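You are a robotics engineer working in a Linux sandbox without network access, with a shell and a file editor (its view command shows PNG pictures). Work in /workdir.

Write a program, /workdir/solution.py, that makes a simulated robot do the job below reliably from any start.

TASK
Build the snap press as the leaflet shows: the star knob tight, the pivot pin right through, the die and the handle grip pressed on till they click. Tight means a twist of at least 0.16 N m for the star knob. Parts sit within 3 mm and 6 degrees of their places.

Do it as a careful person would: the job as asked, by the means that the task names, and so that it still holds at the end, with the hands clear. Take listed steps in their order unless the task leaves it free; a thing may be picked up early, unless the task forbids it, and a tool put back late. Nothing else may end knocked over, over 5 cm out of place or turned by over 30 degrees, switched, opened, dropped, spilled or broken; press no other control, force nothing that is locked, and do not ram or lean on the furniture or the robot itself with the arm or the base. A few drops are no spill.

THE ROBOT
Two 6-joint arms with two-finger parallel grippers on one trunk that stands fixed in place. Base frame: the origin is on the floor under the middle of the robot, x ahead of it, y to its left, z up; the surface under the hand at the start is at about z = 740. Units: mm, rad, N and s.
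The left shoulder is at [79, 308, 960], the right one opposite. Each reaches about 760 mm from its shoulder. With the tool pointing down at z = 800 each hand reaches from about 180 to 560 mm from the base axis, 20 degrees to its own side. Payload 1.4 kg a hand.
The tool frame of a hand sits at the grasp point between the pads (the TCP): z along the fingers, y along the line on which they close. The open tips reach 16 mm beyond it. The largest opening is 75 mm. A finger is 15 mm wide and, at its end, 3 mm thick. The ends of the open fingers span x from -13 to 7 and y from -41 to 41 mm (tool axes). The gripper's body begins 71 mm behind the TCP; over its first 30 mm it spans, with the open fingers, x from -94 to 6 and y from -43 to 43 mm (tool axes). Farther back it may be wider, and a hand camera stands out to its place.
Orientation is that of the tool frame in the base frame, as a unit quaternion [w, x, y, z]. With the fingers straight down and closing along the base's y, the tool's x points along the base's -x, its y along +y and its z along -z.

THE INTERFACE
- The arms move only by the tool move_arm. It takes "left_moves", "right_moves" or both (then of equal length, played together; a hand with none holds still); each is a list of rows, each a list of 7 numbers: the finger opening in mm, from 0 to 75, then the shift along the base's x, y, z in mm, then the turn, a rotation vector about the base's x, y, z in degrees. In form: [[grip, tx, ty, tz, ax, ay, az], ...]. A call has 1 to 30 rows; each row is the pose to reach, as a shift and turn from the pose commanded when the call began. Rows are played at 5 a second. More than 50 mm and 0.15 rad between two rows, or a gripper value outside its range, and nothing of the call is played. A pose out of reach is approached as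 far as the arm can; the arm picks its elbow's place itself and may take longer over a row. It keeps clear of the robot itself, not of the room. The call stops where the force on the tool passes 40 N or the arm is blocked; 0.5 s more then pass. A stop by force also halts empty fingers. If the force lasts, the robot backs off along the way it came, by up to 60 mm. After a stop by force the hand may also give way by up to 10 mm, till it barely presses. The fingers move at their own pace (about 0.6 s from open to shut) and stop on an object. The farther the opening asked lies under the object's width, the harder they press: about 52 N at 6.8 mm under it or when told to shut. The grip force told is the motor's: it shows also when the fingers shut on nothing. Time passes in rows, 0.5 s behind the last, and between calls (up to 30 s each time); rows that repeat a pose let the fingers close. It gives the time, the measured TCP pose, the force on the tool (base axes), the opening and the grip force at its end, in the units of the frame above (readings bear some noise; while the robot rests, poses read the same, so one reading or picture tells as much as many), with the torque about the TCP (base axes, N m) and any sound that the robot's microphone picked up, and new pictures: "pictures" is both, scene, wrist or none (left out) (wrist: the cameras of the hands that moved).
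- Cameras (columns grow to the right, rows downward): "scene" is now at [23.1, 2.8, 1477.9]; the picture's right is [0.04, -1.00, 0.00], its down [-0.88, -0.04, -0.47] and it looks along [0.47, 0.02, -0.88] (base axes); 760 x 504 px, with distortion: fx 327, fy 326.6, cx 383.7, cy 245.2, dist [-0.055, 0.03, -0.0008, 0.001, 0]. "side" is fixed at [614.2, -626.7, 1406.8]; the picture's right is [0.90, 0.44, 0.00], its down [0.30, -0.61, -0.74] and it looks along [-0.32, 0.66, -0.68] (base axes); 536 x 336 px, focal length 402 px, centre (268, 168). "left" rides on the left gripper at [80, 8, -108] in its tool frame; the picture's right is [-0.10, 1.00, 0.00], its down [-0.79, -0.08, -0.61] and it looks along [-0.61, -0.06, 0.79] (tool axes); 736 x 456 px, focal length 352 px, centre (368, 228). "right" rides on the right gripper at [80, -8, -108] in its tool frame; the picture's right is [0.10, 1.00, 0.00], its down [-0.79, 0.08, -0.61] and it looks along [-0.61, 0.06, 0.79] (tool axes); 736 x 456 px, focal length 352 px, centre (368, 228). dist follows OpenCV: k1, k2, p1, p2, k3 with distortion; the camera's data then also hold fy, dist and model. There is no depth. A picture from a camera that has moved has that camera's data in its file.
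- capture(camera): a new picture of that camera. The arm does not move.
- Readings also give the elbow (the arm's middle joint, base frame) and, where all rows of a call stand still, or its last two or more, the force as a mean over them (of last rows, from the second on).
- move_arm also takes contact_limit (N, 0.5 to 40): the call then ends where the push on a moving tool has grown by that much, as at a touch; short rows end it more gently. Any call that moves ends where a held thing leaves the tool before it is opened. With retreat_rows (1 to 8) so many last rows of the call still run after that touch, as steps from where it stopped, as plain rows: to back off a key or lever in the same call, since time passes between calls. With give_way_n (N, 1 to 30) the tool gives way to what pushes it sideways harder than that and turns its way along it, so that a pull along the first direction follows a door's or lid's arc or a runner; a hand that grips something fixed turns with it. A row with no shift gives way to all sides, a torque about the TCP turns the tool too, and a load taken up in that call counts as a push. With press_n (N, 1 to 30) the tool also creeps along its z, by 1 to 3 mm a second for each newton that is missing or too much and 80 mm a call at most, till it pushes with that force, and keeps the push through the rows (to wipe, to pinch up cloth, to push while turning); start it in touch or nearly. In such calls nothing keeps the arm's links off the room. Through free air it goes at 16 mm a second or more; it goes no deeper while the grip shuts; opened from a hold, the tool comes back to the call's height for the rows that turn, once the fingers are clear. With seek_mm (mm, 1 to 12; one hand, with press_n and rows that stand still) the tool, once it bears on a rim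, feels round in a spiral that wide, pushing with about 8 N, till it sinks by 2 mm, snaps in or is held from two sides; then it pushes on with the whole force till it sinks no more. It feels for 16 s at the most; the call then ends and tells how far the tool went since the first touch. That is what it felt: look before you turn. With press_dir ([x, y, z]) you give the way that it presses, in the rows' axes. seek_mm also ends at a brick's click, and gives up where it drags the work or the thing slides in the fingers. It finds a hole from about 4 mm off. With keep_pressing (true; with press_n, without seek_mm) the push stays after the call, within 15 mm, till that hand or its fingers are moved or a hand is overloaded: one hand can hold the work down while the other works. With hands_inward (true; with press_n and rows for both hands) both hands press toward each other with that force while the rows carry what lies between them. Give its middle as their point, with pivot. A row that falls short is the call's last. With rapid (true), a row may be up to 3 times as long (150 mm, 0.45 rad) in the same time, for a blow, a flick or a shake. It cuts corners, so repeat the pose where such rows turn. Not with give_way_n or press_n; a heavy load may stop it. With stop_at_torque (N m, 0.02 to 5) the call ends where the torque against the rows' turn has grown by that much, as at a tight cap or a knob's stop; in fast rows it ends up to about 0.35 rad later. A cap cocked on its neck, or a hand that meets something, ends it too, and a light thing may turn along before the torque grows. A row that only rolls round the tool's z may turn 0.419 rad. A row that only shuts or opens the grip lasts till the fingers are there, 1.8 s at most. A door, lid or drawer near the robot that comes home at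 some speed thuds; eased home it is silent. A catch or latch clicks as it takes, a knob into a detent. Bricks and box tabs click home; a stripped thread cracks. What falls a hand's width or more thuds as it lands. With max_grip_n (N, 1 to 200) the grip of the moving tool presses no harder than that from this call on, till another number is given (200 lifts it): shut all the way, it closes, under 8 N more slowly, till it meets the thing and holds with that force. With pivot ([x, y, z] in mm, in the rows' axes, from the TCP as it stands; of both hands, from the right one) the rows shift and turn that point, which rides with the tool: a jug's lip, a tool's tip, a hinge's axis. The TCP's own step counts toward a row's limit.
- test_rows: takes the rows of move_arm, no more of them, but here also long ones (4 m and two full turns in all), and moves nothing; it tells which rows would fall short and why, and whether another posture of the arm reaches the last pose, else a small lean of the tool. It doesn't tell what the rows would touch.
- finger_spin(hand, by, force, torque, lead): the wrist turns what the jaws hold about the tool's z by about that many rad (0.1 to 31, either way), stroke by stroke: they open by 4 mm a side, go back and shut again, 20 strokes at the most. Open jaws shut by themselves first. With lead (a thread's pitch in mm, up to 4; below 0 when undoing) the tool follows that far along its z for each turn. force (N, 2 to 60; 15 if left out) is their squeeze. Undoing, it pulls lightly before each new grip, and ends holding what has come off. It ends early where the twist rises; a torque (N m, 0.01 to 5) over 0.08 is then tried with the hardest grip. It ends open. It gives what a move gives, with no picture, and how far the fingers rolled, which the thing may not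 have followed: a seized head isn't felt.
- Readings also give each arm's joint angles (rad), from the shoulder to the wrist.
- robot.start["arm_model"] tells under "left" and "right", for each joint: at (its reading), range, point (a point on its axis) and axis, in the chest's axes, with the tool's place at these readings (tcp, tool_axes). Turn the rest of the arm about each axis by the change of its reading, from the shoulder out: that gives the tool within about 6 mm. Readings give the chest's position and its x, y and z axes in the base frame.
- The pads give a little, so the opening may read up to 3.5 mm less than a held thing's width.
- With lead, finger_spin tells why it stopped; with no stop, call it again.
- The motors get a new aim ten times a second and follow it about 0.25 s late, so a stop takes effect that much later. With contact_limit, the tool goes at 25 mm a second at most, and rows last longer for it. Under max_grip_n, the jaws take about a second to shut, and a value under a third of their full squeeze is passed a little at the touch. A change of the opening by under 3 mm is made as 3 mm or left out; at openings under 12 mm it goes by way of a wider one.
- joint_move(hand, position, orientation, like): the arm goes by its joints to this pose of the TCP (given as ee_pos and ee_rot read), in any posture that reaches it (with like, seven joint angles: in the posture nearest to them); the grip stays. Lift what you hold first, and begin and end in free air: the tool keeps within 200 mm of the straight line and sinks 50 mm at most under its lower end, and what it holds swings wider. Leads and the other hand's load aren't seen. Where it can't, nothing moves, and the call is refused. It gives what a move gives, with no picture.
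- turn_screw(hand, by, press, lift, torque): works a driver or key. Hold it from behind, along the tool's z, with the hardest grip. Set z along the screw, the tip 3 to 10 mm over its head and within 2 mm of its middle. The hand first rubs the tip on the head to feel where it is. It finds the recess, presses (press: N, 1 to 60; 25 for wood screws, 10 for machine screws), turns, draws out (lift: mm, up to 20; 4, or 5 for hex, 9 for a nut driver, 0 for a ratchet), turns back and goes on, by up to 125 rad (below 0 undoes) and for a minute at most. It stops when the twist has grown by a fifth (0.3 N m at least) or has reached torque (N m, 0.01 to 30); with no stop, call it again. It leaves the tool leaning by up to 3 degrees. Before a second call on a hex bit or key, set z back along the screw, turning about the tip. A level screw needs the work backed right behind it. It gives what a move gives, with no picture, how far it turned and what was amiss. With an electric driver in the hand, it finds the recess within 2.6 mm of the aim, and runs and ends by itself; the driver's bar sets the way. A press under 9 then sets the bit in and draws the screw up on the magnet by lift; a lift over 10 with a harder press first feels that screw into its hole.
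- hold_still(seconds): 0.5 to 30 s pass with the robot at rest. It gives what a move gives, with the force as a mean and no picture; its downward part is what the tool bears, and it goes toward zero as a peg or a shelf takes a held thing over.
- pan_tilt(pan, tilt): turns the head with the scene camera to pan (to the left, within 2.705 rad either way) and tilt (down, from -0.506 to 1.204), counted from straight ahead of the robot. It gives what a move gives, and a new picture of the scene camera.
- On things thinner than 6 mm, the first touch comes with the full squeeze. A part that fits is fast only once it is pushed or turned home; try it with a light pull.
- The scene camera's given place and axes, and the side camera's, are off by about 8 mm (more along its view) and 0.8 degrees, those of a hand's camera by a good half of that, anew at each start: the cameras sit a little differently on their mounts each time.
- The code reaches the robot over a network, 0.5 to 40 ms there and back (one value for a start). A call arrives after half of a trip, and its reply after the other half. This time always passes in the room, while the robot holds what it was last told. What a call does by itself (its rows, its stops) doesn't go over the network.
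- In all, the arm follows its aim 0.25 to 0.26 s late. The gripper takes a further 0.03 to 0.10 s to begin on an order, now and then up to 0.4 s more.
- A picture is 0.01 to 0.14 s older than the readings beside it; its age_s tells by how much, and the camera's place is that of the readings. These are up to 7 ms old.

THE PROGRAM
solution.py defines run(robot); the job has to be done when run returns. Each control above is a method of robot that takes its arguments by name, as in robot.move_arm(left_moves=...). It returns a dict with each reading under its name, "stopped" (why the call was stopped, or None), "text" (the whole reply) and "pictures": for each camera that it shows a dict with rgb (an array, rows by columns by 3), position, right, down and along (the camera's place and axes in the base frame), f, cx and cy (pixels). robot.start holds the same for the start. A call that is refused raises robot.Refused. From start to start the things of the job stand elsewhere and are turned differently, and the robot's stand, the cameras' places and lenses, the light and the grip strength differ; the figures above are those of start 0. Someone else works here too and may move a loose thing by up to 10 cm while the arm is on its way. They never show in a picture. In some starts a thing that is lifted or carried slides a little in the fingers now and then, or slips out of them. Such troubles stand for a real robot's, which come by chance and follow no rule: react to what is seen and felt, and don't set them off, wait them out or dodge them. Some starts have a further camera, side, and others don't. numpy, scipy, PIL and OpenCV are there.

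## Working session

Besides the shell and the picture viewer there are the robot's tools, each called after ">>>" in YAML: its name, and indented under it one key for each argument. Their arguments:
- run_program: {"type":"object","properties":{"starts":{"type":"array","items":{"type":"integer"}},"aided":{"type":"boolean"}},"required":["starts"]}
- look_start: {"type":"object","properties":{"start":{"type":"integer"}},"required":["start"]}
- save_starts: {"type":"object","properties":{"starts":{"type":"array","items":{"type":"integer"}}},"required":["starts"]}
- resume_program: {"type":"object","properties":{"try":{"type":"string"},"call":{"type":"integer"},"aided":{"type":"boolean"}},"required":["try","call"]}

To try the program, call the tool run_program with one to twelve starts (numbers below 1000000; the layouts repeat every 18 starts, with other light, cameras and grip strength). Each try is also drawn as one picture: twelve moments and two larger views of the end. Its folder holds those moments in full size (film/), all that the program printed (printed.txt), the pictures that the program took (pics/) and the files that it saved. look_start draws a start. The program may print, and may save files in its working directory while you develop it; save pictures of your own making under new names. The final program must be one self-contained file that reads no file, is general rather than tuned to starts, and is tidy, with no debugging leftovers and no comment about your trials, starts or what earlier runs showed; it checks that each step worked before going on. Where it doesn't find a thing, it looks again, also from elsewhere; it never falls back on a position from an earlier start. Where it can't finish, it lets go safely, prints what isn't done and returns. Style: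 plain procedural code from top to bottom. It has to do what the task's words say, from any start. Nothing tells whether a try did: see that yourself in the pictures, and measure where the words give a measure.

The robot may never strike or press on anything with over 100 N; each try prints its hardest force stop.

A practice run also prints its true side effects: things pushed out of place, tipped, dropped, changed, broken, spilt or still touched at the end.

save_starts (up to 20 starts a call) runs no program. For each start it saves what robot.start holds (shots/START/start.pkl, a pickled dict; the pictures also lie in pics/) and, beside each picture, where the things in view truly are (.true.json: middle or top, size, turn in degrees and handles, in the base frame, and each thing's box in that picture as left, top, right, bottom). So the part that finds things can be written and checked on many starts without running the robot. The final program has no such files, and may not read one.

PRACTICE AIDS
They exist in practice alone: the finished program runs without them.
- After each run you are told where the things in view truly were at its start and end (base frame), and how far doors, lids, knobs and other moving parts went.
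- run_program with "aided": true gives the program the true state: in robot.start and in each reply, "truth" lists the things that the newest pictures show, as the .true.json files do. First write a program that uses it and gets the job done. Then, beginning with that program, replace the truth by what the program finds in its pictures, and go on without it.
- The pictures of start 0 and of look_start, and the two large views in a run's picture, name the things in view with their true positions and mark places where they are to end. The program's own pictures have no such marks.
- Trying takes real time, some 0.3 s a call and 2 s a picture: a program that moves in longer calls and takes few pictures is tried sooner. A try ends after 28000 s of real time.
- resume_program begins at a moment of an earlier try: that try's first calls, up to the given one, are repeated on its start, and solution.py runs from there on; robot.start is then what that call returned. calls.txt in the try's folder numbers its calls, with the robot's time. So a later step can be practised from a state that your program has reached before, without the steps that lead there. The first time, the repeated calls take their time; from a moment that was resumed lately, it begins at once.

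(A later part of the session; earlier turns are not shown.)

```bash
cd /workdir && cat src/a_poses.py src/b_shapes.py src/c_vision.py
```

```text
"""Builds the snap press with two arms and their hand cameras.

Order of work: find the press, calibrate each arm against it, survey the table,
then fit die, head, knob, spring, ram, lever, pin and grip, checking each one.
Poses are 4 x 4 matrices in mm. The work frame belongs to the press: its origin
lies on the board under the base, z points up and y from the column to the anvil.
"""
import functools
import math

import cv2
import numpy as np
from scipy.sparse.csgraph import dijkstra
from scipy.spatial import ConvexHull
from scipy.spatial.transform import Rotation

DEG = math.pi / 180
UP = np.array([0., 0., 1.])
rng = np.random.default_rng(0)
state = {}


# ------------------------------------------------------------------ poses

def pose(R=None, p=(0, 0, 0)):
    T = np.eye(4)
    if R is not None:
        T[:3, :3] = R
    T[:3, 3] = p
    return T


def shift(x, y, z):
    return pose(None, (x, y, z))


def spin(axis, angle):
    """Turns about x, y or z (axis 0, 1 or 2), one for each angle given."""
    angle = np.asarray(angle, float)
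    T = np.tile(np.eye(4), angle.shape + (1, 1))
    i, j = (axis + 1) % 3, (axis + 2) % 3
    T[..., i, i] = T[..., j, j] = np.cos(angle)
    T[..., j, i] = np.sin(angle)
    T[..., i, j] = -np.sin(angle)
    return T


def rx(degrees):
    return spin(0, np.radians(degrees))


def ry(degrees):
    return spin(1, np.radians(degrees))


def rz(degrees):
    return spin(2, np.radians(degrees))


def rotation(vector):
    return cv2.Rodrigues(np.asarray(vector, float).reshape(3))[0]


def rotvec(R):
    return Rotation.from_matrix(R).as_rotvec()


def inv(T):
    out = np.zeros_like(T)
    out[..., :3, :3] = np.swapaxes(T[..., :3, :3], -1, -2)
    out[..., :3, 3] = -(out[..., :3, :3] @ T[..., :3, 3:])[..., 0]
    out[..., 3, 3] = 1
    return out


def apply(T, X):
    return np.asarray(X, float) @ T[:3, :3].T + T[:3, 3]


def placed(poses, points):
    """Points carried by each of several poses."""
    return points @ np.swapaxes(poses[..., :3, :3], -1, -2) + poses[..., None, :3, 3]


def step(d):
    """The pose of a six-vector: a shift and a rotation vector."""
    return pose(rotation(d[3:]), d[:3])


def gap(A, B):
    """The six-vector that leads from pose A to pose B, in A's axes."""
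    D = inv(A) @ B
    return np.r_[D[:3, 3], rotvec(D[:3, :3])]


def adjoint(T):
    """Carries a small step made in frame T over to the frame in which T is given."""
    A = np.zeros((6, 6))
    A[:3, :3] = A[3:, 3:] = T[:3, :3]
    A[:3, 3:] = np.cross(T[:3, 3], T[:3, :3].T).T
    return A


def spread(mm, degrees):
    """A pose covariance from standard deviations, one or three of each kind."""
    return np.diag(np.r_[np.broadcast_to(mm, 3), np.radians(np.broadcast_to(degrees, 3))] ** 2)


def norm(v):
    return np.linalg.norm(v, axis=-1)


def unit(v):
    v = np.asarray(v, float)
    return v / np.maximum(norm(v), 1e-9)[..., None]


def angle_between(a, b):
    return np.degrees(np.arccos(np.clip(np.sum(unit(a) * unit(b), -1), -1, 1)))


def swing(a, b):
    """The shortest turn that takes direction a to direction b."""
    return pose(rotation(unit(np.cross(a, b)) * angle_between(a, b) * DEG))


def about(point, turn):
    """A turn made about a point."""
    return pose(None, point) @ turn @ pose(None, -np.asarray(point, float))


def ramp(x, low, high):
    return np.clip((x - low) / (high - low), 0, 1)


def grid(*axes):
    """Every combination of the given values, as one flat array for each axis."""
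    return [a.ravel() for a in np.meshgrid(*axes, indexing='ij')]


# ------------------------------------------------------------------ shapes of the things

PAINTS = ['any', 'green', 'steel', 'brass', 'black', 'red', 'board', 'wood', 'hole', 'finger', 'paper', 'coil', 'none']
SMOOTH, CREASE, DRAWN = range(3)


def ring(r, z, x=0, y=0, n=24):
    a = np.arange(n) * 2 * np.pi / n
    r = r * (1 + (1 - math.cos(math.pi / n)) * 2 / 3)
    return np.c_[x + r * np.cos(a), y + r * np.sin(a), np.full(n, float(z))]


def lathe(profile, x=0, y=0):
    return np.vstack([ring(r, z, x, y) for r, z in profile])


def oblong(x0, x1, y0, y1, z, r=0):
    corners = np.array([[x1 - r, y1 - r], [x0 + r, y1 - r], [x0 + r, y0 + r], [x1 - r, y0 + r]], float)
    a = np.radians(np.arange(4)[:, None] * 90 + ([0, 30, 60, 90] if r else [0]))
    xy = (corners[:, None] + r * np.stack([np.cos(a), np.sin(a)], -1)).reshape(-1, 2)
    return np.c_[xy, np.full(len(xy), float(z))]


def slab(x0, x1, y0, y1, z0, z1, r=0, top=0, foot=0):
    """A block with upright edges of radius r, and rounded at its top and foot."""
    def layer(inset, z):
        return oblong(x0 + inset, x1 - inset, y0 + inset, y1 - inset, z, max(r - inset, .2) if r else 0)
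    low = [layer(foot, z0), layer(.3 * foot, z0 + .3 * foot), layer(0, z0 + foot)] if foot else [layer(0, z0)]
    high = [layer(0, z1 - top), layer(.3 * top, z1 - .3 * top), layer(top, z1)] if top else [layer(0, z1)]
    return np.vstack(low + high)


def solid(points, paint, creases=False):
    """A convex body; only its outline is looked for unless its creases show, too."""
    return dict(V=np.asarray(points, float), paint=paint, creases=creases)


def loop(points, normal, paint):
    """A closed line drawn on a face, with the given paint inside it."""
    return dict(V=np.asarray(points, float), paint=paint, normal=np.asarray(normal, float))


def loop_edges(item):
    P, normal = item['V'], item['normal']
    ends = np.c_[np.arange(len(P)), np.roll(np.arange(len(P)), -1)]
    outward = unit(np.cross(P[ends[:, 1]] - P, normal))
    outward *= np.sign(np.sum(outward * (P - P.mean(0))))
    return ends, np.stack([np.tile(normal, (len(P), 1)), outward], 1), np.full(len(P), DRAWN)


def hull_edges(hull, creases):
    normals = hull.equations[:, :3]
    face, corner = np.nonzero(hull.neighbors > np.arange(len(normals))[:, None])
    pair = np.stack([normals[face], normals[hull.neighbors[face, corner]]], 1)
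    cosine = np.sum(pair[:, 0] * pair[:, 1], 1)
    ends = np.c_[hull.simplices[face, (corner + 1) % 3], hull.simplices[face, (corner + 2) % 3]]
    real = cosine < .99995
    return ends[real], pair[real], np.where((cosine[real] < .8) & creases, CREASE, SMOOTH)


def body(hull, paint):
    """What is needed of a convex solid for hiding and for bumping: planes and a rounded box."""
    P = hull.points[hull.vertices]
    middle, half = (P.max(0) + P.min(0)) / 2, np.ptp(P, axis=0) / 2
    orders = np.array([[0, 1, 2], [1, 2, 0], [2, 0, 1]])
    corners = (half[orders[:, :2]].sum(1) - np.abs(P - middle)[:, orders[:, :2]].sum(2).max(0)) / (2 - math.sqrt(2))
    order = orders[corners.argmax()]
    return dict(V=P, planes=np.unique(hull.equations.round(4), axis=0), paint=paint, middle=middle, order=order,
                radius=norm(P - middle).max(), half=half[order], corner=min(corners.max(), *half[order[:2]]))


def build(*items):
    """A model: the edges of solids and loops, the solids themselves, and points all over them."""
    edges, solids, skin, first = [], [], [], 0
    for item in items:
        paint = PAINTS.index(item['paint'])
        if 'normal' in item:
            (ends, normals, kind), owner = loop_edges(item), -1
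        else:
            hull = ConvexHull(item['V'])
            (ends, normals, kind), owner = hull_edges(hull, item['creases']), len(solids)
            solids.append(body(hull, paint))
            skin += [item['V'][ends[:, 0]] * t + item['V'][ends[:, 1]] * (1 - t) for t in np.linspace(0, 1, 12)]
        edges.append((item['V'], ends + first, normals, kind, np.full(len(ends), owner), np.full(len(ends), paint)))
        first += len(item['V'])
    model = dict(zip(('V', 'ends', 'normals', 'kind', 'owner', 'paint'), map(np.concatenate, zip(*edges))))
    skin = np.vstack(skin)
    model['skin'] = skin[np.unique((skin / 11).round(), axis=0, return_index=True)[1]]
    model['solids'] = solids
    model['middle'] = (model['V'].max(0) + model['V'].min(0)) / 2
    return model


ACROSS = ry(90) @ rz(90)      # takes x, y, z to y, z, x
LENGTHWISE = rx(-90)          # takes z to y
BOARD = (-190, 90, -330, 330)
TABLE_Z = -9


def base_items():
    post = np.vstack([oblong(-w, w, -60 - w, w - 60, z) for w, z in ((11, 85), (11, 110), (9.15, 113.2))])
    return [solid(slab(-42, 42, -100, 105, 0, 16.2, 13.7, 3.8, 3.2), 'green'),
            solid(slab(-19, 19, -79, -41, 12, 85, 3.8, 3.6), 'green'),
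            solid(post, 'steel', True),
            solid(lathe([(3.9, 113.2), (3.9, 128.5), (2.6, 130)], 0, -60), 'steel'),
            solid(lathe([(17, 16.2), (17, 29.3)], 0, 40), 'steel', True),
            loop(ring(5.9, 29.3, 0, 40), UP, 'hole'),
            loop(apply(ACROSS, oblong(-75.2, -44.8, 45.3, 64, -19)), (-1, 0, 0), 'any')]


def board_items():
    """The board that the press stands on, with its holders and cradles."""
    rim = oblong(*BOARD, 0)
    rim = np.vstack([np.linspace(rim[k], rim[(k + 1) % 4], 12, endpoint=False) for k in range(4)])
    blocks = [(13.4, 46.6, 183.4, 216.6, 0, 30), (-144.6, -115.4, 255.4, 284.6, 0, 16), (-64.6, -35.4, 185, 255, 0, 12),
              (-65.5, -44.5, -285, -245, 0, 14), (-61.5, -48.5, -295, -235, 0, 8),
              (-141.8, -118.2, -287.3, -272.7, 0, 16), (-158.5, -147.5, -284, -276, 0, 10.5)]
    return [loop(rim, UP, 'board'), *[solid(slab(*size), 'wood') for size in blocks],
            loop(oblong(21.2, 38.8, 191.2, 208.8, 30), UP, 'hole'),
            loop(oblong(-136.8, -123.2, 263.2, 276.8, 16), UP, 'hole')]


def head_model():
    items = [solid(slab(-19, 19, -22, 120, 0, 30, 6.4, 1.2), 'green'),
             solid(slab(-7.7, 7.7, 48, 76, 28, 61), 'green', True),
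             solid(lathe([(10.4, 30), (10.4, 34)], 0, 100), 'steel'),
             loop(ring(8.4, 34, 0, 100), UP, 'hole'),
             loop(ring(8.4, 0, 0, 100), -UP, 'hole'),
             loop(oblong(-11.4, 11.4, -11.4, 11.4, 30), UP, 'hole'),
             loop(oblong(-11.4, 11.4, -11.4, 11.4, 0), -UP, 'hole')]
    for s in (-1, 1):
        items += [solid(slab(*sorted((6.75 * s, 15 * s)), 48, 76, 28, 87, 1.5, 1.2), 'green'),
                  loop(apply(ACROSS, ring(4.1, 15 * s, 62, 73)), (s, 0, 0), 'hole'),
                  loop(apply(ACROSS, ring(4.1, 6.75 * s, 62, 73)), (-s, 0, 0), 'hole')]
    return build(*items)


def knob_model():
    a = np.radians((np.arange(6)[:, None] * 60 + [-7, 7]).ravel())
    lobes = [np.c_[r * np.cos(a), r * np.sin(a), np.full(12, z)] for r, z in ((16, 6), (17, 8), (17, 20), (15.6, 23))]
    return build(solid(np.vstack(lobes), 'black'), solid(lathe([(13.2, 0), (13.2, 6)]), 'steel'),
                 loop(ring(7, 23), UP, 'any'), loop(ring(4, 23), UP, 'hole'), loop(ring(4, 0), -UP, 'hole'))


def lever_model():
    return build(
        solid(apply(ACROSS, slab(-13.6, 58.5, -12, 12, -5.7, 5.7, 4)), 'black'),
        solid(apply(LENGTHWISE, lathe([(5.4, 58.5), (5.4, 70.6)])), 'steel'),
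        solid(apply(LENGTHWISE, lathe([(9, 70.6), (9, 75.6)])), 'steel'),
        solid(apply(LENGTHWISE, lathe([(5.45, 75.6), (5.45, 116.4), (3.7, 120.4)])), 'steel'),
        *[loop(apply(ACROSS, ring(4.15, 5.7 * s)), (s, 0, 0), 'any') for s in (-1, 1)])


def turned_model(paint, *profiles, loops=()):
    return build(*[solid(lathe(profile), paint) for profile in profiles], *loops)


# A finger in sections: z, front and back x, and outer and inner y beyond the pad's face.
FINGER = np.array([[13.8, 5, -5.5, 2.3, 0], [5, 4.4, -14, 4.8, 0], [-6, 4, -24, 6.6, 0], [-20, 5, -36, 10.5, 1],
                   [-38, 5, -55, 18.2, 2.7], [-52, 4, -90, 25, 3]])


@functools.lru_cache(None)
def fingers(opening):
    items = [solid(slab(-94, 4, -70, 70, -110, -62), 'none')]
    for s in (-1, 1):
        cuts = [[[front, inner, z], [front, outer, z], [back, inner + min(3, .8 * outer), z], [back, inner, z]]
                for z, front, back, outer, inner in FINGER]
        cuts = (np.array(cuts) + [0, opening / 2, 0]) * [1, s, 1]
        items += [solid(np.vstack(cuts[k:k + 2]), 'finger') for k in range(len(cuts) - 1)]
    return build(*items)


# Each part goes on along its own -z.
MODELS = {
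    'base': build(*base_items()),
    'press': build(*base_items(), *board_items()),
    'leaflet': build(solid(slab(1, 170, -210, 210, 0, 304), 'none'),
                     loop(apply(ACROSS, oblong(-210, 210, 0, 304, 0)), (-1, 0, 0), 'paper')),
    'die': turned_model('brass', [(2.8, 0), (5.6, 4.4), (5.6, 11)], [(11, 11), (11, 23), (10, 24)]),
    'head': head_model(),
    'knob': knob_model(),
    'spring': turned_model('coil', [(13, 0), (14, 1.2), (14, 18.8), (13, 20)]),
    'ram': turned_model('steel', [(5.8, 0), (8.1, 4.5), (8.1, 80)], [(14.5, 80), (14.5, 89), (13.5, 90)]),
    'lever': lever_model(),
    'pin': turned_model('brass', [(1.8, 0), (3.7, 3.5), (3.7, 36.5)], [(7.5, 36.5), (7.5, 49.2), (6.7, 50)]),
    'grip': turned_model('red', [(11.2, 0), (12.1, 1), (12.1, 5), (11.5, 11)],
                         [(11.5, 11), (12.1, 50), (12.1, 65), (11.7, 86), (10.9, 93.5), (7.6, 99.6)],
                         loops=[loop(ring(6.8, 0), -UP, 'hole')]),
}
# Where the weight of each part acts, and its mass in kg.
LOADS = {'die': (0, 0, 15, .04), 'head': (0, 53, 24, .42), 'knob': (0, 0, 12, .03), 'spring': (0, 0, 10, .02),
         'ram': (0, 0, 52, .15), 'lever': (0, 40, 0, .17), 'pin': (0, 0, 33, .03), 'grip': (0, 0, 52, .03)}
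NO_LOAD = np.zeros(4)

# A part's main paint, whether it is round about its z, how it can rest, and where its cradle holds it.
PARTS = {
    'head': dict(paint='green', round=False, rests=[ry(0), ry(90), ry(-90)]),
    'grip': dict(paint='red', round=True, rests=[ry(90), ry(0)], cradle=shift(-50, 170, 17) @ LENGTHWISE),
    'lever': dict(paint='black', round=False, rests=[rx(2.5) @ ry(90), rx(2.5) @ ry(-90), ry(0)], cradle=shift(-55, -290.5, 20)),
    'pin': dict(paint='brass', round=True, rests=[ry(83.5), ry(180)], cradle=shift(-110, -280, 17.5) @ ry(-90)),
    'die': dict(paint='brass', round=True, rests=[ry(0), ry(56), ry(90), ry(180)]),
    'ram': dict(paint='steel', round=True, rests=[ry(0), ry(85.2), ry(180)]),
    'spring': dict(paint='coil', round=True, rests=[ry(0), ry(90)]),
    'knob': dict(paint='black', round=True, rests=[ry(0), rz(30), ry(90), ry(90) @ rz(30), ry(180)]),
}


# ------------------------------------------------------------------ pictures

def paint_score(colours, paint):
    """How well colours suit a paint, from 0 to 1."""
    r, g, b = colours[..., 0], colours[..., 1], colours[..., 2]
    top = np.maximum(np.maximum(r, g), b) + 8
    if paint == 'green':
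        return ramp((g - np.maximum(r, b * 1.04)) / top, .03, .13) * ramp((g - r) / top, .1, .25)
    if paint == 'red':
        return ramp((r - np.maximum(g, b)) / top, .3, .5) * ramp((g - b) / top, .2, .1)
    if paint == 'brass':
        return ramp((np.minimum(g, r) - b) / top, .25, .42) * ramp((r - g) / top, -.1, 0)
    if paint == 'wood':
        return ramp((r - b) / top, .1, .2) * ramp((r - g) / top, .3, .2)
    if paint == 'board':
        return ramp((b - r) / top, -.12, 0) * ramp((g - b) / top, .2, .1)
    if paint in ('steel', 'coil', 'black', 'finger', 'paper'):
        return ramp((top - 8 - np.minimum(np.minimum(r, g), b)) / (top + 15), .42, .25)
    return np.ones_like(r)


def project(view, X):
    """Pixels of points given in the camera's frame."""
    return X[..., :2] / np.maximum(X[..., 2:], 1e-3) * view['f'] + view['centre']


def in_picture(view, X, border=4):
    uv = project(view, X)
    return (X[..., 2] > 25) & np.all((uv > border) & (uv < np.array(view['rgb'].shape[1::-1]) - 1 - border), -1)


def ray_entry(solid_, eye, rays):
    """At what multiple of their length rays enter a solid; infinite where they miss it."""
    entry = np.full(len(rays), np.inf)
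    middle = solid_['middle'] - eye
    near = np.nonzero(middle @ middle - (rays @ middle) ** 2 / np.sum(rays * rays, 1) < solid_['radius'] ** 2)[0]
    if len(near):
        planes = solid_['planes']
        slope = rays[near] @ planes[:, :3].T + 1e-12
        t = -(planes[:, :3] @ eye + planes[:, 3]) / slope
        first, last = np.where(slope < 0, t, -np.inf).max(1), np.where(slope > 0, t, np.inf).min(1)
        entry[near] = np.where((first < last) & (last > 0), first, np.inf)
    return entry


def outline(view, model, T, others=(), spacing=4.):
    """Points on the visible edges of a model at pose T in the camera's frame, with their normals."""
    V, ends, kind = model['V'], model['ends'], model['kind']
    facing = np.einsum('ekj,ej->ek', model['normals'], unit(inv(T)[:3, 3] - V[ends[:, 0]]))
    rim = (facing[:, 0] * facing[:, 1] < 0) & (kind != DRAWN)
    shown = rim | (kind == CREASE) & (facing.min(1) > .12) | (kind == DRAWN) & (facing[:, 0] > .2)
    shown = np.nonzero(shown & (model['paint'] != PAINTS.index('none')))[0]
    A, B = apply(T, V[ends[shown, 0]]), apply(T, V[ends[shown, 1]])
    length = norm(np.cross(B - A, unit(A + B))) * view['f'] / np.maximum((A[:, 2] + B[:, 2]) / 2, 60)
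    run_up = np.cumsum(length)
    stations = np.arange(spacing / 2, length.sum(), spacing)
    k = np.minimum(np.searchsorted(run_up, stations), len(length) - 1)
    X = B[k] - (B - A)[k] * ((run_up[k] - stations) / length[k])[:, None]
    inside = in_picture(view, X)
    edge, along, X = shown[k][inside], (B - A)[k][inside], X[inside]

    def flat(direction):
        return (direction - X * direction[:, 2:] / X[:, 2:])[:, :2]
    normal = unit(flat(along))[:, ::-1] * [1, -1]
    outward = np.where(kind[edge, None] == DRAWN, model['normals'][edge, 1], model['normals'][edge].sum(1))
    normal *= np.where(np.sum(normal * flat(outward @ T[:3, :3].T), 1) < 0, -1, 1)[:, None]

    # One ray just inside each edge tells if it is hidden, one just outside what lies behind it.
    n, aside = len(X), np.c_[normal, np.zeros(len(X))] * X[:, 2:] / view['f']
    rays = np.vstack([X - .3 * aside, X + 1.5 * aside])
    clear = 1 - .8 / norm(X) - .004 * (kind[edge] == DRAWN)
    seen, behind, depth = np.ones(n, bool), np.zeros(n, int), np.full(n, np.inf)
    for j, (other, place) in enumerate([(model, T)] + list(others)):
        eye, local = inv(place)[:3, 3], rays @ place[:3, :3]
        for number, solid_ in enumerate(other['solids']):
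            entry = ray_entry(solid_, eye, local)
            if j == 0:
                entry[np.tile(model['owner'][edge] == number, 2)] = np.inf
            seen &= (entry[:n] > clear) & (entry[n:] > .96)
            behind[entry[n:] < depth] = solid_['paint']
            depth = np.minimum(depth, entry[n:])
    paint = model['paint'][edge]
    faint = (kind[edge] != DRAWN) & (~rim[edge] | (behind == paint))
    seen &= ~(faint & rim[edge] & (depth < 1.012))
    points = dict(X=apply(inv(T), X), uv=project(view, X), normal=normal, paint=paint, faint=faint, edge=edge)
    return {key: value[seen] for key, value in points.items()}


def edge_gate(paint, inner, outer):
    """How well the colours on the two sides of an edge suit a thing of this paint."""
    within, beyond = paint_score(inner, paint), paint_score(outer, paint)
    darker = ramp((outer.mean(-1) - inner.mean(-1)) / (outer.mean(-1) + 10), -.05, .25)
    if paint in ('green', 'red', 'brass', 'board', 'wood', 'paper'):
        return within * (1 - .9 * beyond)
    if paint in ('black', 'finger'):
        return within * np.maximum(.3 + .7 * darker, 1 - beyond)
    return darker if paint == 'hole' else within


def find_edges(view, points, reach):
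    """The best edges along each point's normal: their offsets in pixels, and their weights."""
    s, normal = np.arange(-reach - 4, reach + 4.01, .5), points['normal']
    image, colour = view['rgb'].astype(np.float32), 0
    for k in (-1, 0, 1):
        P = (points['uv'] + k * normal[:, ::-1] * [-1, 1])[:, None] + normal[:, None] * s[:, None]
        colour = colour + cv2.remap(image, P.astype(np.float32), None, cv2.INTER_LINEAR, borderMode=cv2.BORDER_REPLICATE) / 3
    change = colour[:, 3:] - colour[:, :-3]
    grey = change.mean(2)
    slope = np.sqrt(grey ** 2 + 3 * np.mean((change - grey[..., None]) ** 2, 2))
    s, colour = (s[3:] + s[:-3]) / 2, (colour[:, 1:-2] + colour[:, 2:-1]) / 2
    before, peak, after = slope[:, 4:-6], slope[:, 5:-5], slope[:, 6:-4]
    offset = s[5:-5] + .25 * np.clip((after - before) / np.maximum(2 * peak - before - after, 1e-6), -1, 1)
    inner, outer = colour[:, :-10], colour[:, 10:]
    contrast = peak / (12 + .12 * np.maximum(inner.mean(2), outer.mean(2)))
    weight = contrast ** 2 / (contrast ** 2 + .25) * ((peak >= before) & (peak > after))
    weight *= ramp(peak / (cv2.dilate(slope, np.ones((1, 13), np.uint8))[:, 5:-5] + 1e-3), .1, .6)
    for paint in np.unique(points['paint']):
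        i, name = points['paint'] == paint, PAINTS[paint]
        weight[i] *= np.where(points['faint'][i, None], .4 * paint_score(inner[i], name) * paint_score(outer[i], name),
                              .03 + .97 * edge_gate(name, inner[i], outer[i]))
    best = np.argsort(-weight, 1)[:, :5]
    return np.take_along_axis(offset, best, 1), np.take_along_axis(weight, best, 1)


def pull(view, points, edges, T, blur):
    """How the edges found pull on a model at pose T: normal equations for a step, and their support."""
    X, (offset, weight) = apply(T, points['X']), edges
    moved = np.sum((project(view, X) - points['uv']) * points['normal'], 1)
    near = weight * np.exp(-.5 * ((offset - moved[:, None]) / blur) ** 2)
    total = near.sum(1)
    miss = (near * offset).sum(1) / np.maximum(total, 1e-9) - moved
    trust = total / (total + .25) / (blur ** 2 + 1)
    by_shift = np.c_[points['normal'], -np.sum(points['normal'] * X[:, :2], 1) / X[:, 2]] * view['f'] / X[:, 2:]
    by_shift = by_shift @ T[:3, :3]
    J = np.c_[by_shift, np.cross(points['X'], by_shift)]
    return J.T @ (J * trust[:, None]), J.T @ (trust * miss), near.max(1)[~points['faint']]


WIDE = ((20, (10, 7, 5)), (10, (4, 3, 2)), (5, (2, 1.2, 1)))
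NEAR = ((8, (4, 3, 2)), (5, (2, 1.2, 1)))
FINE = ((4, (1.5, 1)),)


def shot(view, camera, slack, others=()):
    """A picture for fitting: its camera's pose, that pose's covariance, and what else stands in it."""
    return dict(view=view, look=inv(camera), slack=slack, others=[(m, inv(camera) @ T) for m, T in others])


def fit(model, T, doubt, shots, rounds=NEAR, prior=None):
    """Lays a model onto the edges in several pictures, from pose T.

    The pose is known beforehand as prior, with covariance doubt. Gives the pose, its covariance,
    the share of its outline that lies on edges, and what each picture says by itself.
    """
    prior, known = T if prior is None else prior, np.linalg.inv(doubt)
    each = [dict(shot=s, T=s['look'] @ T, H=np.zeros((6, 6)), g=np.zeros(6), support=np.zeros(0)) for s in shots]
    H = known
    for reach, blurs in rounds:
        live = []
        for e in each:
            e['points'] = outline(e['shot']['view'], model, e['T'], e['shot']['others'])
            if len(e['points']['X']) >= 6:
                e['edges'] = find_edges(e['shot']['view'], e['points'], reach)
                live.append(e)
        for blur in np.repeat(blurs, 3):
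            H, g = known, -known @ gap(prior, T)
            for e in live:
                e['H'], e['g'], e['support'] = pull(e['shot']['view'], e['points'], e['edges'], e['T'], blur)
                e['g'] = e['g'] + e['H'] @ gap(e['shot']['look'] @ T, e['T'])
                carry = adjoint(inv(e['T']))
                e['slack'] = carry @ e['shot']['slack'] @ carry.T
                e['share'] = np.linalg.inv(np.eye(6) + e['H'] @ e['slack'])
                H, g = H + e['share'] @ e['H'], g + e['share'] @ e['g']
            move = np.linalg.solve(H, g)
            T = T @ step(move)
            for e in live:
                e['g'] = e['g'] - e['H'] @ move
                e['T'] = e['shot']['look'] @ T @ step(e['slack'] @ e['share'] @ e['g'])
    support = np.concatenate([e['support'] for e in each] + [np.zeros(0)])
    return dict(T=T, doubt=np.linalg.inv(H), score=support.sum() / (len(support) + 4), count=len(support), each=each)
```

```bash
cd /workdir && cat src/d_arm.py src/e_plan.py src/f_move.py
```

```text
# ------------------------------------------------------------------ the arms' geometry

SIDE = {'left': 1, 'right': -1}
OTHER = {'left': 'right', 'right': 'left'}
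DOWN = ry(180)
LINKS = [(2, shift(0, 0, 0)), (1, shift(20, 0, 0)), (1, shift(0, 0, 264)),
         (1, shift(245, 0, 60)), (0, shift(0, 0, -74)), (2, shift(0, 0, 0))]
UPPER, FORE, CROOK = 264, math.hypot(245, 60), math.atan2(245, 60)
FLANGE = shift(-44, 0, -166.3) @ DOWN
LOW = np.array([-2.5, -1.536, -1.536, -3.107, -1.536, -2.059])
HIGH = np.array([2.5, 2.059, 1.483, -.035, 1.536, 2.059])
MIDDLE = np.array([0, .3, .1, -.6, 0, 0])
MASSES = [(1, (0, 0, 132), 1.2), (2, (122, 0, 30), .9), (3, (0, 0, 0), .4), (4, (0, 0, 0), .35),
          (6, (-44, 0, -90), .7)]

# What is calibrated for each arm, and how far off each figure may be at first.
FOOT, TOOL, OFFSET, SCALE, SAG, SLACK = (slice(k, k + 6) for k in range(0, 36, 6))
DOUBT = np.r_[[20] * 3, [.02] * 3, [6] * 3, [.015] * 3, [.045] * 6, [.008] * 6,
              [1e-5, .002, .004, .005, .005, 1e-5], [.0015] * 6]
USUAL = np.zeros(36)
USUAL[SAG] = 0, .001, .004, .005, .005, 0


def chain(q):
    """Frames of the six links and the tool, seen from the arm's foot."""
    q = np.asarray(q, float)
    T, frames = np.eye(4), []
    for k, (axis, link) in enumerate(LINKS):
        T = T @ link @ spin(axis, q[..., k])
        frames.append(T)
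    return np.stack(frames + [T @ FLANGE], -3)


def unchain(T):
    """Joint angles for tool poses seen from the arm's foot, and their room to the limits."""
    wrist = (T @ inv(FLANGE))[..., :3, 3]
    yaw = np.arctan2(wrist[..., 1], wrist[..., 0])
    M = spin(2, -yaw) @ T @ DOWN
    pitch = np.arctan2(M[..., 0, 2], M[..., 2, 2])
    x = np.hypot(wrist[..., 0], wrist[..., 1]) + 74 * np.sin(pitch) - 20
    z = wrist[..., 2] + 74 * np.cos(pitch)
    span = np.hypot(x, z)
    bend = np.arccos(np.clip((span ** 2 - UPPER ** 2 - FORE ** 2) / (2 * UPPER * FORE), -1, 1))
    shoulder = np.arctan2(x, z) - np.arctan2(FORE * np.sin(bend), UPPER + FORE * np.cos(bend))
    elbow = bend - CROOK
    q = np.stack([yaw, shoulder, elbow, pitch - shoulder - elbow,
                  -np.arcsin(np.clip(M[..., 1, 2], -1, 1)), np.arctan2(M[..., 1, 0], M[..., 1, 1])], -1)
    return q, np.minimum(joint_room(q), (UPPER + FORE - span) / 100)


def joint_room(q):
    return np.minimum(q - LOW, HIGH - q).min(-1)


def screws(frames):
    """How the tool shifts and turns for each joint's turn: six columns in the frames' axes."""
    axes = np.array([frames[k, :3, axis] for k, (axis, _) in enumerate(LINKS)])
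    return np.c_[np.cross(axes, frames[6, :3, 3] - frames[:6, :3, 3]), axes].T


def weight_torques(q, load):
    """The torques in N m with which the arm's weight, and a load (its place in the tool and its mass), pull on the joints."""
    frames = chain(q)
    axes = screws(frames)[3:].T
    torque = np.zeros(6)
    for link, centre, mass in MASSES + [(6, load[:3], load[3])]:
        lever = apply(frames[link], centre) - frames[:6, :3, 3]
        torque += (np.arange(6) <= link) * np.sum(np.cross(lever, -UP * mass * .00981) * axes, 1)
    return torque


def error_terms(q, way, load):
    """What each joint's offset, scale, sag and slack are multiplied by."""
    return np.array([np.ones(6), q - MIDDLE, weight_torques(q, load), way])


def joint_error(arm, q, way=np.zeros(6), load=NO_LOAD):
    """How far the joints truly stand from their readings q."""
    return np.sum(arm['model'][OFFSET.start:].reshape(4, 6) * error_terms(q, way, load), 0)


def foot(arm):
    return state['site'] @ arm['foot'] @ step(arm['model'][FOOT])


def frames_at(arm, q):
    """Link and tool frames in the work frame, for true joint angles."""
    frames = foot(arm) @ chain(q)
    frames[..., 6, :, :] = frames[..., 6, :, :] @ step(arm['model'][TOOL])
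    return frames


def tool_at(arm, q):
    return frames_at(arm, q)[..., 6, :, :]


def joints_for(arm, T):
    """True joint angles for tool poses in the work frame, and their room to the limits."""
    q, room = unchain(inv(foot(arm)) @ T @ inv(step(arm['model'][TOOL])))
    read = q - arm['model'][OFFSET]
    span = np.sqrt(UPPER ** 2 + FORE ** 2 + 2 * UPPER * FORE * np.cos(read[..., 2] + CROOK))
    return q, np.minimum(np.minimum(room, joint_room(read)), (UPPER + FORE - span) / 100)


def read_joints(reply, hand):
    """A hand's joint readings in the convention of chain(), sharpened by its position reading."""
    s, r = SIDE[hand], reply[hand + '_joint angles']
    q = np.array([-s * r[0], r[1], r[3] - math.pi / 2, r[4] - math.pi / 2, s * (r[5] - math.pi / 2), s * r[6]])
    frames = shift(60, 300 * s, 960) @ chain(q)
    J = screws(frames)[:3]
    miss = reply[hand + '_ee_pos'] - frames[6, :3, 3]
    return q + J.T @ np.linalg.solve(J @ J.T + np.eye(3) * 300 ** 2, miss)


# ------------------------------------------------------------------ keeping clear

def block(x0, x1, y0, y1, z0, z1):
    return build(solid(slab(x0, x1, y0, y1, z0, z1), 'none'))


def finger_balls():
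    """Balls that fill the finger on the +y side, for a closed hand."""
    balls = []
    for z in (13.2, 8, 2, -5, -13, -23, -35, -48, -70):
        front, back, outer = (np.interp(-z, -FINGER[:, 0], FINGER[:, k]) for k in (1, 2, 3))
        r = max(outer / 2, 1.6)
        count = min(4, int((front - back) / 7) + 2)
        balls += [(x, r, z, r) for x in np.linspace(back + r, front + 1 - r, count)]
    return np.array(balls)


FINGER_BALLS = finger_balls()
HAND_BALLS = np.array([(x, y, -80, 17) for x in (-81, -56, -31, -7) for y in (-34, -11, 11, 34)]
                      + [(-44, 0, z, 34) for z in (-110, -135, -160)] + [(-85, 0, -105, 22)]
                      + [(x, 0, -128, 11) for x in (0, 20, 40, 60)] + [(87, 0, -118, 26)], float)
LINK_BALLS = {3: [(0, 0, 0, 46), (0, 0, -74, 40), (62, 0, -70, 44)],
              2: [(x, 0, 60, 46) for x in (0, 60, 120, 180)],
              1: [(0, 0, z, 50) for z in (264, 210, 140, 70, 0)]}
STAND = block(-300, 100, -300, 300, -130, -65)
POLE = block(-90, 30, -50, 50, 890, 1600)
FAR = 40.


def balls_at(arm, q, opening, held=None):
    """Centres and radii of the balls that stand for an arm, for rows of joint angles (and of openings)."""
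    frames = frames_at(arm, np.atleast_2d(q))
    groups = [(6, FINGER_BALLS), (6, FINGER_BALLS * [1, -1, 1, 1]), (6, HAND_BALLS)]
    if held:
        skin = apply(held['T'], MODELS[held['name']]['skin'])
        groups.append((6, np.c_[skin, np.zeros(len(skin))]))
    groups += [(link, np.array(balls, float)) for link, balls in LINK_BALLS.items()]
    centres = [placed(frames[:, link], balls[:, :3]) for link, balls in groups]
    apart = frames[:, None, 6, :3, 1] * np.reshape(opening, (-1, 1, 1)) / 2
    centres[:2] = centres[0] + apart, centres[1] - apart
    return np.concatenate(centres, 1), np.concatenate([balls[:, 3] for _, balls in groups])


def distance_to(world, points, radii=0.):
    """How far balls are from the nearest solid of the world, up to FAR."""
    flat, radii = points.reshape(-1, 3), np.broadcast_to(radii, points.shape[:-1]).ravel()
    best, reach = np.full(len(flat), FAR), radii + FAR
    for model, T in world:
        corners = apply(T, model['V'])
        low, high = corners.min(0), corners.max(0)
        near = np.nonzero(flat[:, 2] < high[2] + reach)[0]
        for k in (1, 0):
            near = near[np.abs(flat[near, k] - (low[k] + high[k]) / 2) < (high[k] - low[k]) / 2 + reach[near]]
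        local = apply(inv(T), flat[near])
        for solid_ in model['solids']:
            corner = solid_['corner']
            x, y, z = (np.abs(local - solid_['middle'])[:, solid_['order']] - solid_['half'] + [corner, corner, 0]).T
            side = np.hypot(np.maximum(x, 0), np.maximum(y, 0)) + np.minimum(np.maximum(x, y), 0) - corner
            away = np.hypot(np.maximum(side, 0), np.maximum(z, 0)) + np.minimum(np.maximum(side, z), 0)
            best[near] = np.minimum(best[near], away - radii[near])
    return best.reshape(points.shape[:-1])


def surroundings(*without):
    """Everything that an arm must not touch, as models with their poses."""
    things = [(MODELS[name], T) for name, T in state['things'].items() if name not in without]
    robot = [(STAND, foot(arm)) for arm in state['arms'].values()] + [(POLE, state['site'])]
    return things + robot + list(state['fixtures'].values())


def clearance(arm, q, world, opening=None, held=None, alone=False, beside=None):
    """The least gap between an arm and the world, itself and (unless alone) the other arm."""
    centres, radii = balls_at(arm, q, arm['opening'] if opening is None else opening, held)
    least = distance_to(world, centres[:, :-3], radii[:-3]).min(1)
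    hand = np.nonzero(radii > 10)[0][:-sum(map(len, LINK_BALLS.values()))]
    pairs = [(hand, centres[:, -3:], radii[-3:] - 15)]
    if not alone:
        other = partner_of(arm)
        theirs, sizes = balls_at(other, other['q'] if beside is None else beside, other['width'])
        near = (sizes > 4) & (norm(theirs[0, :, None] - centres[:, -11]).min(1) < 400)
        pairs.append((np.nonzero(radii > 4)[0], theirs[:, near], sizes[near] + 15))
    for mine, theirs, sizes in pairs:
        if len(sizes):
            a = centres[:, mine]
            square = np.sum(a * a, -1)[..., None] + np.sum(theirs ** 2, -1)[:, None] - 2 * a @ np.swapaxes(theirs, 1, 2)
            least = np.minimum(least, (np.sqrt(np.maximum(square, 0)) - radii[mine, None] - sizes).min((1, 2)))
    return least


LEVERAGE = np.array([600, 600, 450, 260, 190, 130])


def travel(a, b):
    """About how far any point of an arm goes between two sets of joint angles."""
    return norm((a - b) * LEVERAGE)


def find_path(arm, goal, world, margin):
    """Joint angles that lead clear of everything from where the arm is to goal, or None."""
    def gaps(q):
        return clearance(arm, q, world, held=arm['held'])
    ends = np.array([arm['q'], goal])
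    end_gaps = gaps(ends)

    def free(a, b):
        q = np.linspace(a, b, int(travel(a, b) / 12) + 2)
        wanted = np.min([g - 1.5 + .12 * travel(q, e) for e, g in zip(ends, end_gaps)], 0)
        return np.all(gaps(q) >= np.minimum(wanted, margin))
    if free(*ends):
        return list(ends)
    nodes = [ends]
    for T in tool_at(arm, ends):
        inward = unit((foot(arm)[:3, 3] - T[:3, 3]) * [1, 1, 0])
        q, room = joints_for(arm, np.array([pose(None, UP * up + inward * back) @ T for up, back in
                                            zip(*grid([30, 70, 120, 180, 240], [0, 40, 100]))]))
        nodes.append(q[room > .02])
    nodes.append(np.linspace(*ends, 7)[rng.integers(0, 7, 90)] + rng.normal(0, .3, (90, 6)) - [0, .25, 0, 0, 0, 0])
    nodes.append(np.linspace(*ends, 3)[rng.integers(0, 3, 20)] * [1, 0, 0, 0, 0, 1] + [0, -.1, -.1, -.3, 0, 0])
    extra = np.vstack(nodes[1:])
    extra = extra[joint_room(extra - arm['model'][OFFSET]) > .03]
    nodes = np.vstack([ends, extra[gaps(extra) > margin]])
    length = travel(nodes[:, None], nodes) + 60
    tried = set()
    for _ in range(150):
        cost, before = dijkstra(length, indices=0, return_predecessors=True)
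        if cost[1] > 1e5:
            break
        route = [1]
        while route[0]:
            route.insert(0, before[route[0]])
        for a, b in zip(route, route[1:]):
            if (a, b) not in tried and not free(nodes[a], nodes[b]):
                length[a, b] = length[b, a] = 1e6
                break
            tried.add((a, b))
        else:
            return list(nodes[route])
    return None


# ------------------------------------------------------------------ moving

STIFFNESS = np.array([80, 80, 80, 10, 10, 10.])


class Setback(Exception):
    """Something did not go as planned; the step may be tried again."""


def partner_of(arm):
    return state['arms'][OTHER[arm['hand']]]


def take_readings(reply):
    """Notes where both arms are after a call, and whether something has clicked."""
    state['clicked'] |= any(line.startswith('heard') and ('snap' in line or 'click' in line)
                            for line in reply.get('text', '').splitlines())
    for hand, arm in state['arms'].items():
        read = read_joints(reply, hand)
        arm['way'] = np.clip(arm['way'] + (read - arm.get('read', read)) / .004, -1, 1)
        arm['read'], arm['width'] = read, float(reply[hand + '_grip_width'])
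        arm['force'] = state['site'][:3, :3] @ reply[hand + '_contact_force']
        arm['moment'] = state['site'][:3, :3] @ reply[hand + '_moment']
        place_arm(arm)


def place_arm(arm):
    arm['q'] = arm['read'] + joint_error(arm, arm['read'], arm['way'], arm['load'])
    arm['T'] = tool_at(arm, arm['q'])
    if arm['held']:
        state['things'][arm['held']['name']] = arm['T'] @ arm['held']['T']


def droop(arm, q):
    """How far the soft joints give under the weight of what the hand holds."""
    return (weight_torques(q, arm['load']) - weight_torques(q, NO_LOAD)) / STIFFNESS


def aim_for(arm, q):
    """What the joints have to be told, to stand truly at q."""
    return q - joint_error(arm, q - arm['model'][OFFSET], load=arm['load']) - droop(arm, q)


def rows_for(arm, aims, opening):
    start = arm['foot'] @ chain(arm['aim'])[6]
    return [np.r_[opening, T[:3, 3] - start[:3, 3], np.degrees(rotvec(T[:3, :3] @ start[:3, :3].T))].tolist()
            for T in arm['foot'] @ chain(aims)[:, 6]]


def play(arm, aims, other_aim=None, **options):
    """Commands joint readings, one after the other, while the other arm may go to an aim of its own."""
    other = partner_of(arm)
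    for first in range(0, len(aims), 30):
        parts = [(arm, np.array(aims[first:first + 30]))]
        if other_aim is not None:
            parts.append((other, np.linspace(other['aim'], other_aim, len(parts[0][1]) + 1)[1:]))
        moves = {each['hand'] + '_moves': rows_for(each, part, each['opening']) for each, part in parts}
        reply = state['robot'].move_arm(**moves, **options)
        take_readings(reply)
        fell_short = reply['stopped'] or 'out of reach' in reply['text']
        for each, part in parts:
            each['aim'] = each['read'] if fell_short else part[-1]
        trace(arm, moves, reply)  #DBG
        if arm['held'] and arm['width'] < arm['held']['width'] - 6:
            name = arm['held']['name']
            arm.update(held=None, load=NO_LOAD)
            lose(name)
            raise Setback('the %s has slipped from the fingers' % name)
        if fell_short:
            break
    return reply


def rows_between(a, b, pace):
    """Joint angles from a to b, near enough to each other for one row each."""
    T = chain(np.linspace(a, b, 21))[:, 6]
    moved = norm(np.diff(T[:, :3, 3], axis=0)).max() * 20
    turned = norm(rotvec(T[1:, :3, :3] @ np.swapaxes(T[:-1, :3, :3], 1, 2))).max() * 20
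    return list(np.linspace(a, b, int(max(moved / pace, turned / min(.135, pace / 150))) + 2)[1:])


def move_to(arm, q, margin=15, **options):
    """Takes an arm through free air to the true joint angles q."""
    world = surroundings(arm['held'] and arm['held']['name'])
    path = find_path(arm, q, world, margin) or find_path(arm, q, world, margin / 2)
    if path is None:
        raise Setback('no free way for the %s arm' % arm['hand'])
    corners, aims = [arm['aim']] + [aim_for(arm, q) for q in path[1:]], []
    for a, b in zip(corners, corners[1:]):
        rows = rows_between(a, b, 30 if arm['held'] else 42)
        aims += [(a + rows[0]) / 2] + rows[:-1] + [(b + ([a] + rows)[-2]) / 2, b]
    reply = play(arm, aims + aims[-1:], **options)
    if reply['stopped']:
        raise Setback('the %s arm was stopped: %s' % (arm['hand'], reply['stopped']))
    return reply


def commanded(arm):
    """The pose that the tool has been told to take."""
    q = arm['q']
    for _ in range(3):
        q = q + arm['aim'] - aim_for(arm, q)
    return tool_at(arm, q)


def follow(arm, poses, **options):
    """Commands the tool through poses, one row each."""
    q, room = joints_for(arm, np.array(poses))
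    if room.min() < -.02:
        raise Setback('the %s arm does not reach far enough' % arm['hand'])
    return play(arm, [aim_for(arm, angles) for angles in q], **options)


def glide(arm, T, pace=10, **options):
    """Commands the tool along a straight line to pose T."""
    start = commanded(arm)
    way = gap(start, T)
    rows = int(max(norm(way[:3]) / pace, norm(way[3:]) / .1)) + 1
    return follow(arm, [start @ step(way * k / rows) for k in range(1, rows + 1)], **options)


def settle(arm, T, within=1.):
    """Makes up for what the soft joints leave between the tool and pose T; gives up where it bears on something."""
    for _ in range(5):
        miss = gap(arm['T'], T)
        if norm(miss[:3]) < within and norm(miss[3:]) < within * .01:
            return
        glide(arm, commanded(arm) @ step(.8 * miss))
        if norm(gap(arm['T'], commanded(arm))[:3]) > 13:
            note('bears', arm['hand'], six(gap(T, arm['T'])), arm['force'])  #DBG
            glide(arm, arm['T'])
            return


def approach(arm, T, within):
    """Takes the tool straight to pose T, and makes sure that nothing has held it up."""
    if norm(gap(arm['T'], T)[:3]) > 4:
        glide(arm, commanded(arm) @ inv(arm['T']) @ T)
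    settle(arm, T, within)
    if norm(gap(arm['T'], T)[:3]) > 6:
        raise Setback('something is in the way of the %s hand' % arm['hand'])


def set_opening(arm, opening, **options):
    arm['opening'] = float(opening)
    return play(arm, [arm['aim']] * 2, **options)


def attempt(action, *arguments):
    """Does a step and tells whether it worked."""
    try:
        action(*arguments)
        return True
    except (Setback, state['robot'].Refused) as setback:
        print('Setback:', setback)
        note('SETBACK', setback, keep('setback'))  #DBG
        return False


def park(arm):
    """Takes an arm out of the way; if the other arm hems it in, that one goes first."""
    def withdraw(which):
        q = np.array([.75 * SIDE[which['hand']], -.2, .25, -.25, 0, 0])
        if travel(which['q'], q) > 60:
            move_to(which, q)
    if not attempt(withdraw, arm):
        withdraw(partner_of(arm))
        withdraw(arm)


def pushing(arm, T, force, point):
    """What the joints have to be told, to push with a force at a point while the tool stands at pose T."""
    q = joints_for(arm, T)[0]
    frames = frames_at(arm, q)
    wrench = np.r_[force, np.cross(point - frames[6, :3, 3], force)] / 1000
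    return aim_for(arm, q) + screws(frames).T @ wrench / STIFFNESS


def bear(arm, poses, force, point, **options):
    """Commands the tool through poses while it pushes with a force at a point."""
    aims = [arm['aim']]
    for T in poses:
        aims += rows_between(aims[-1], pushing(arm, T, force, point), 20)
    return play(arm, aims[1:], **options)
```

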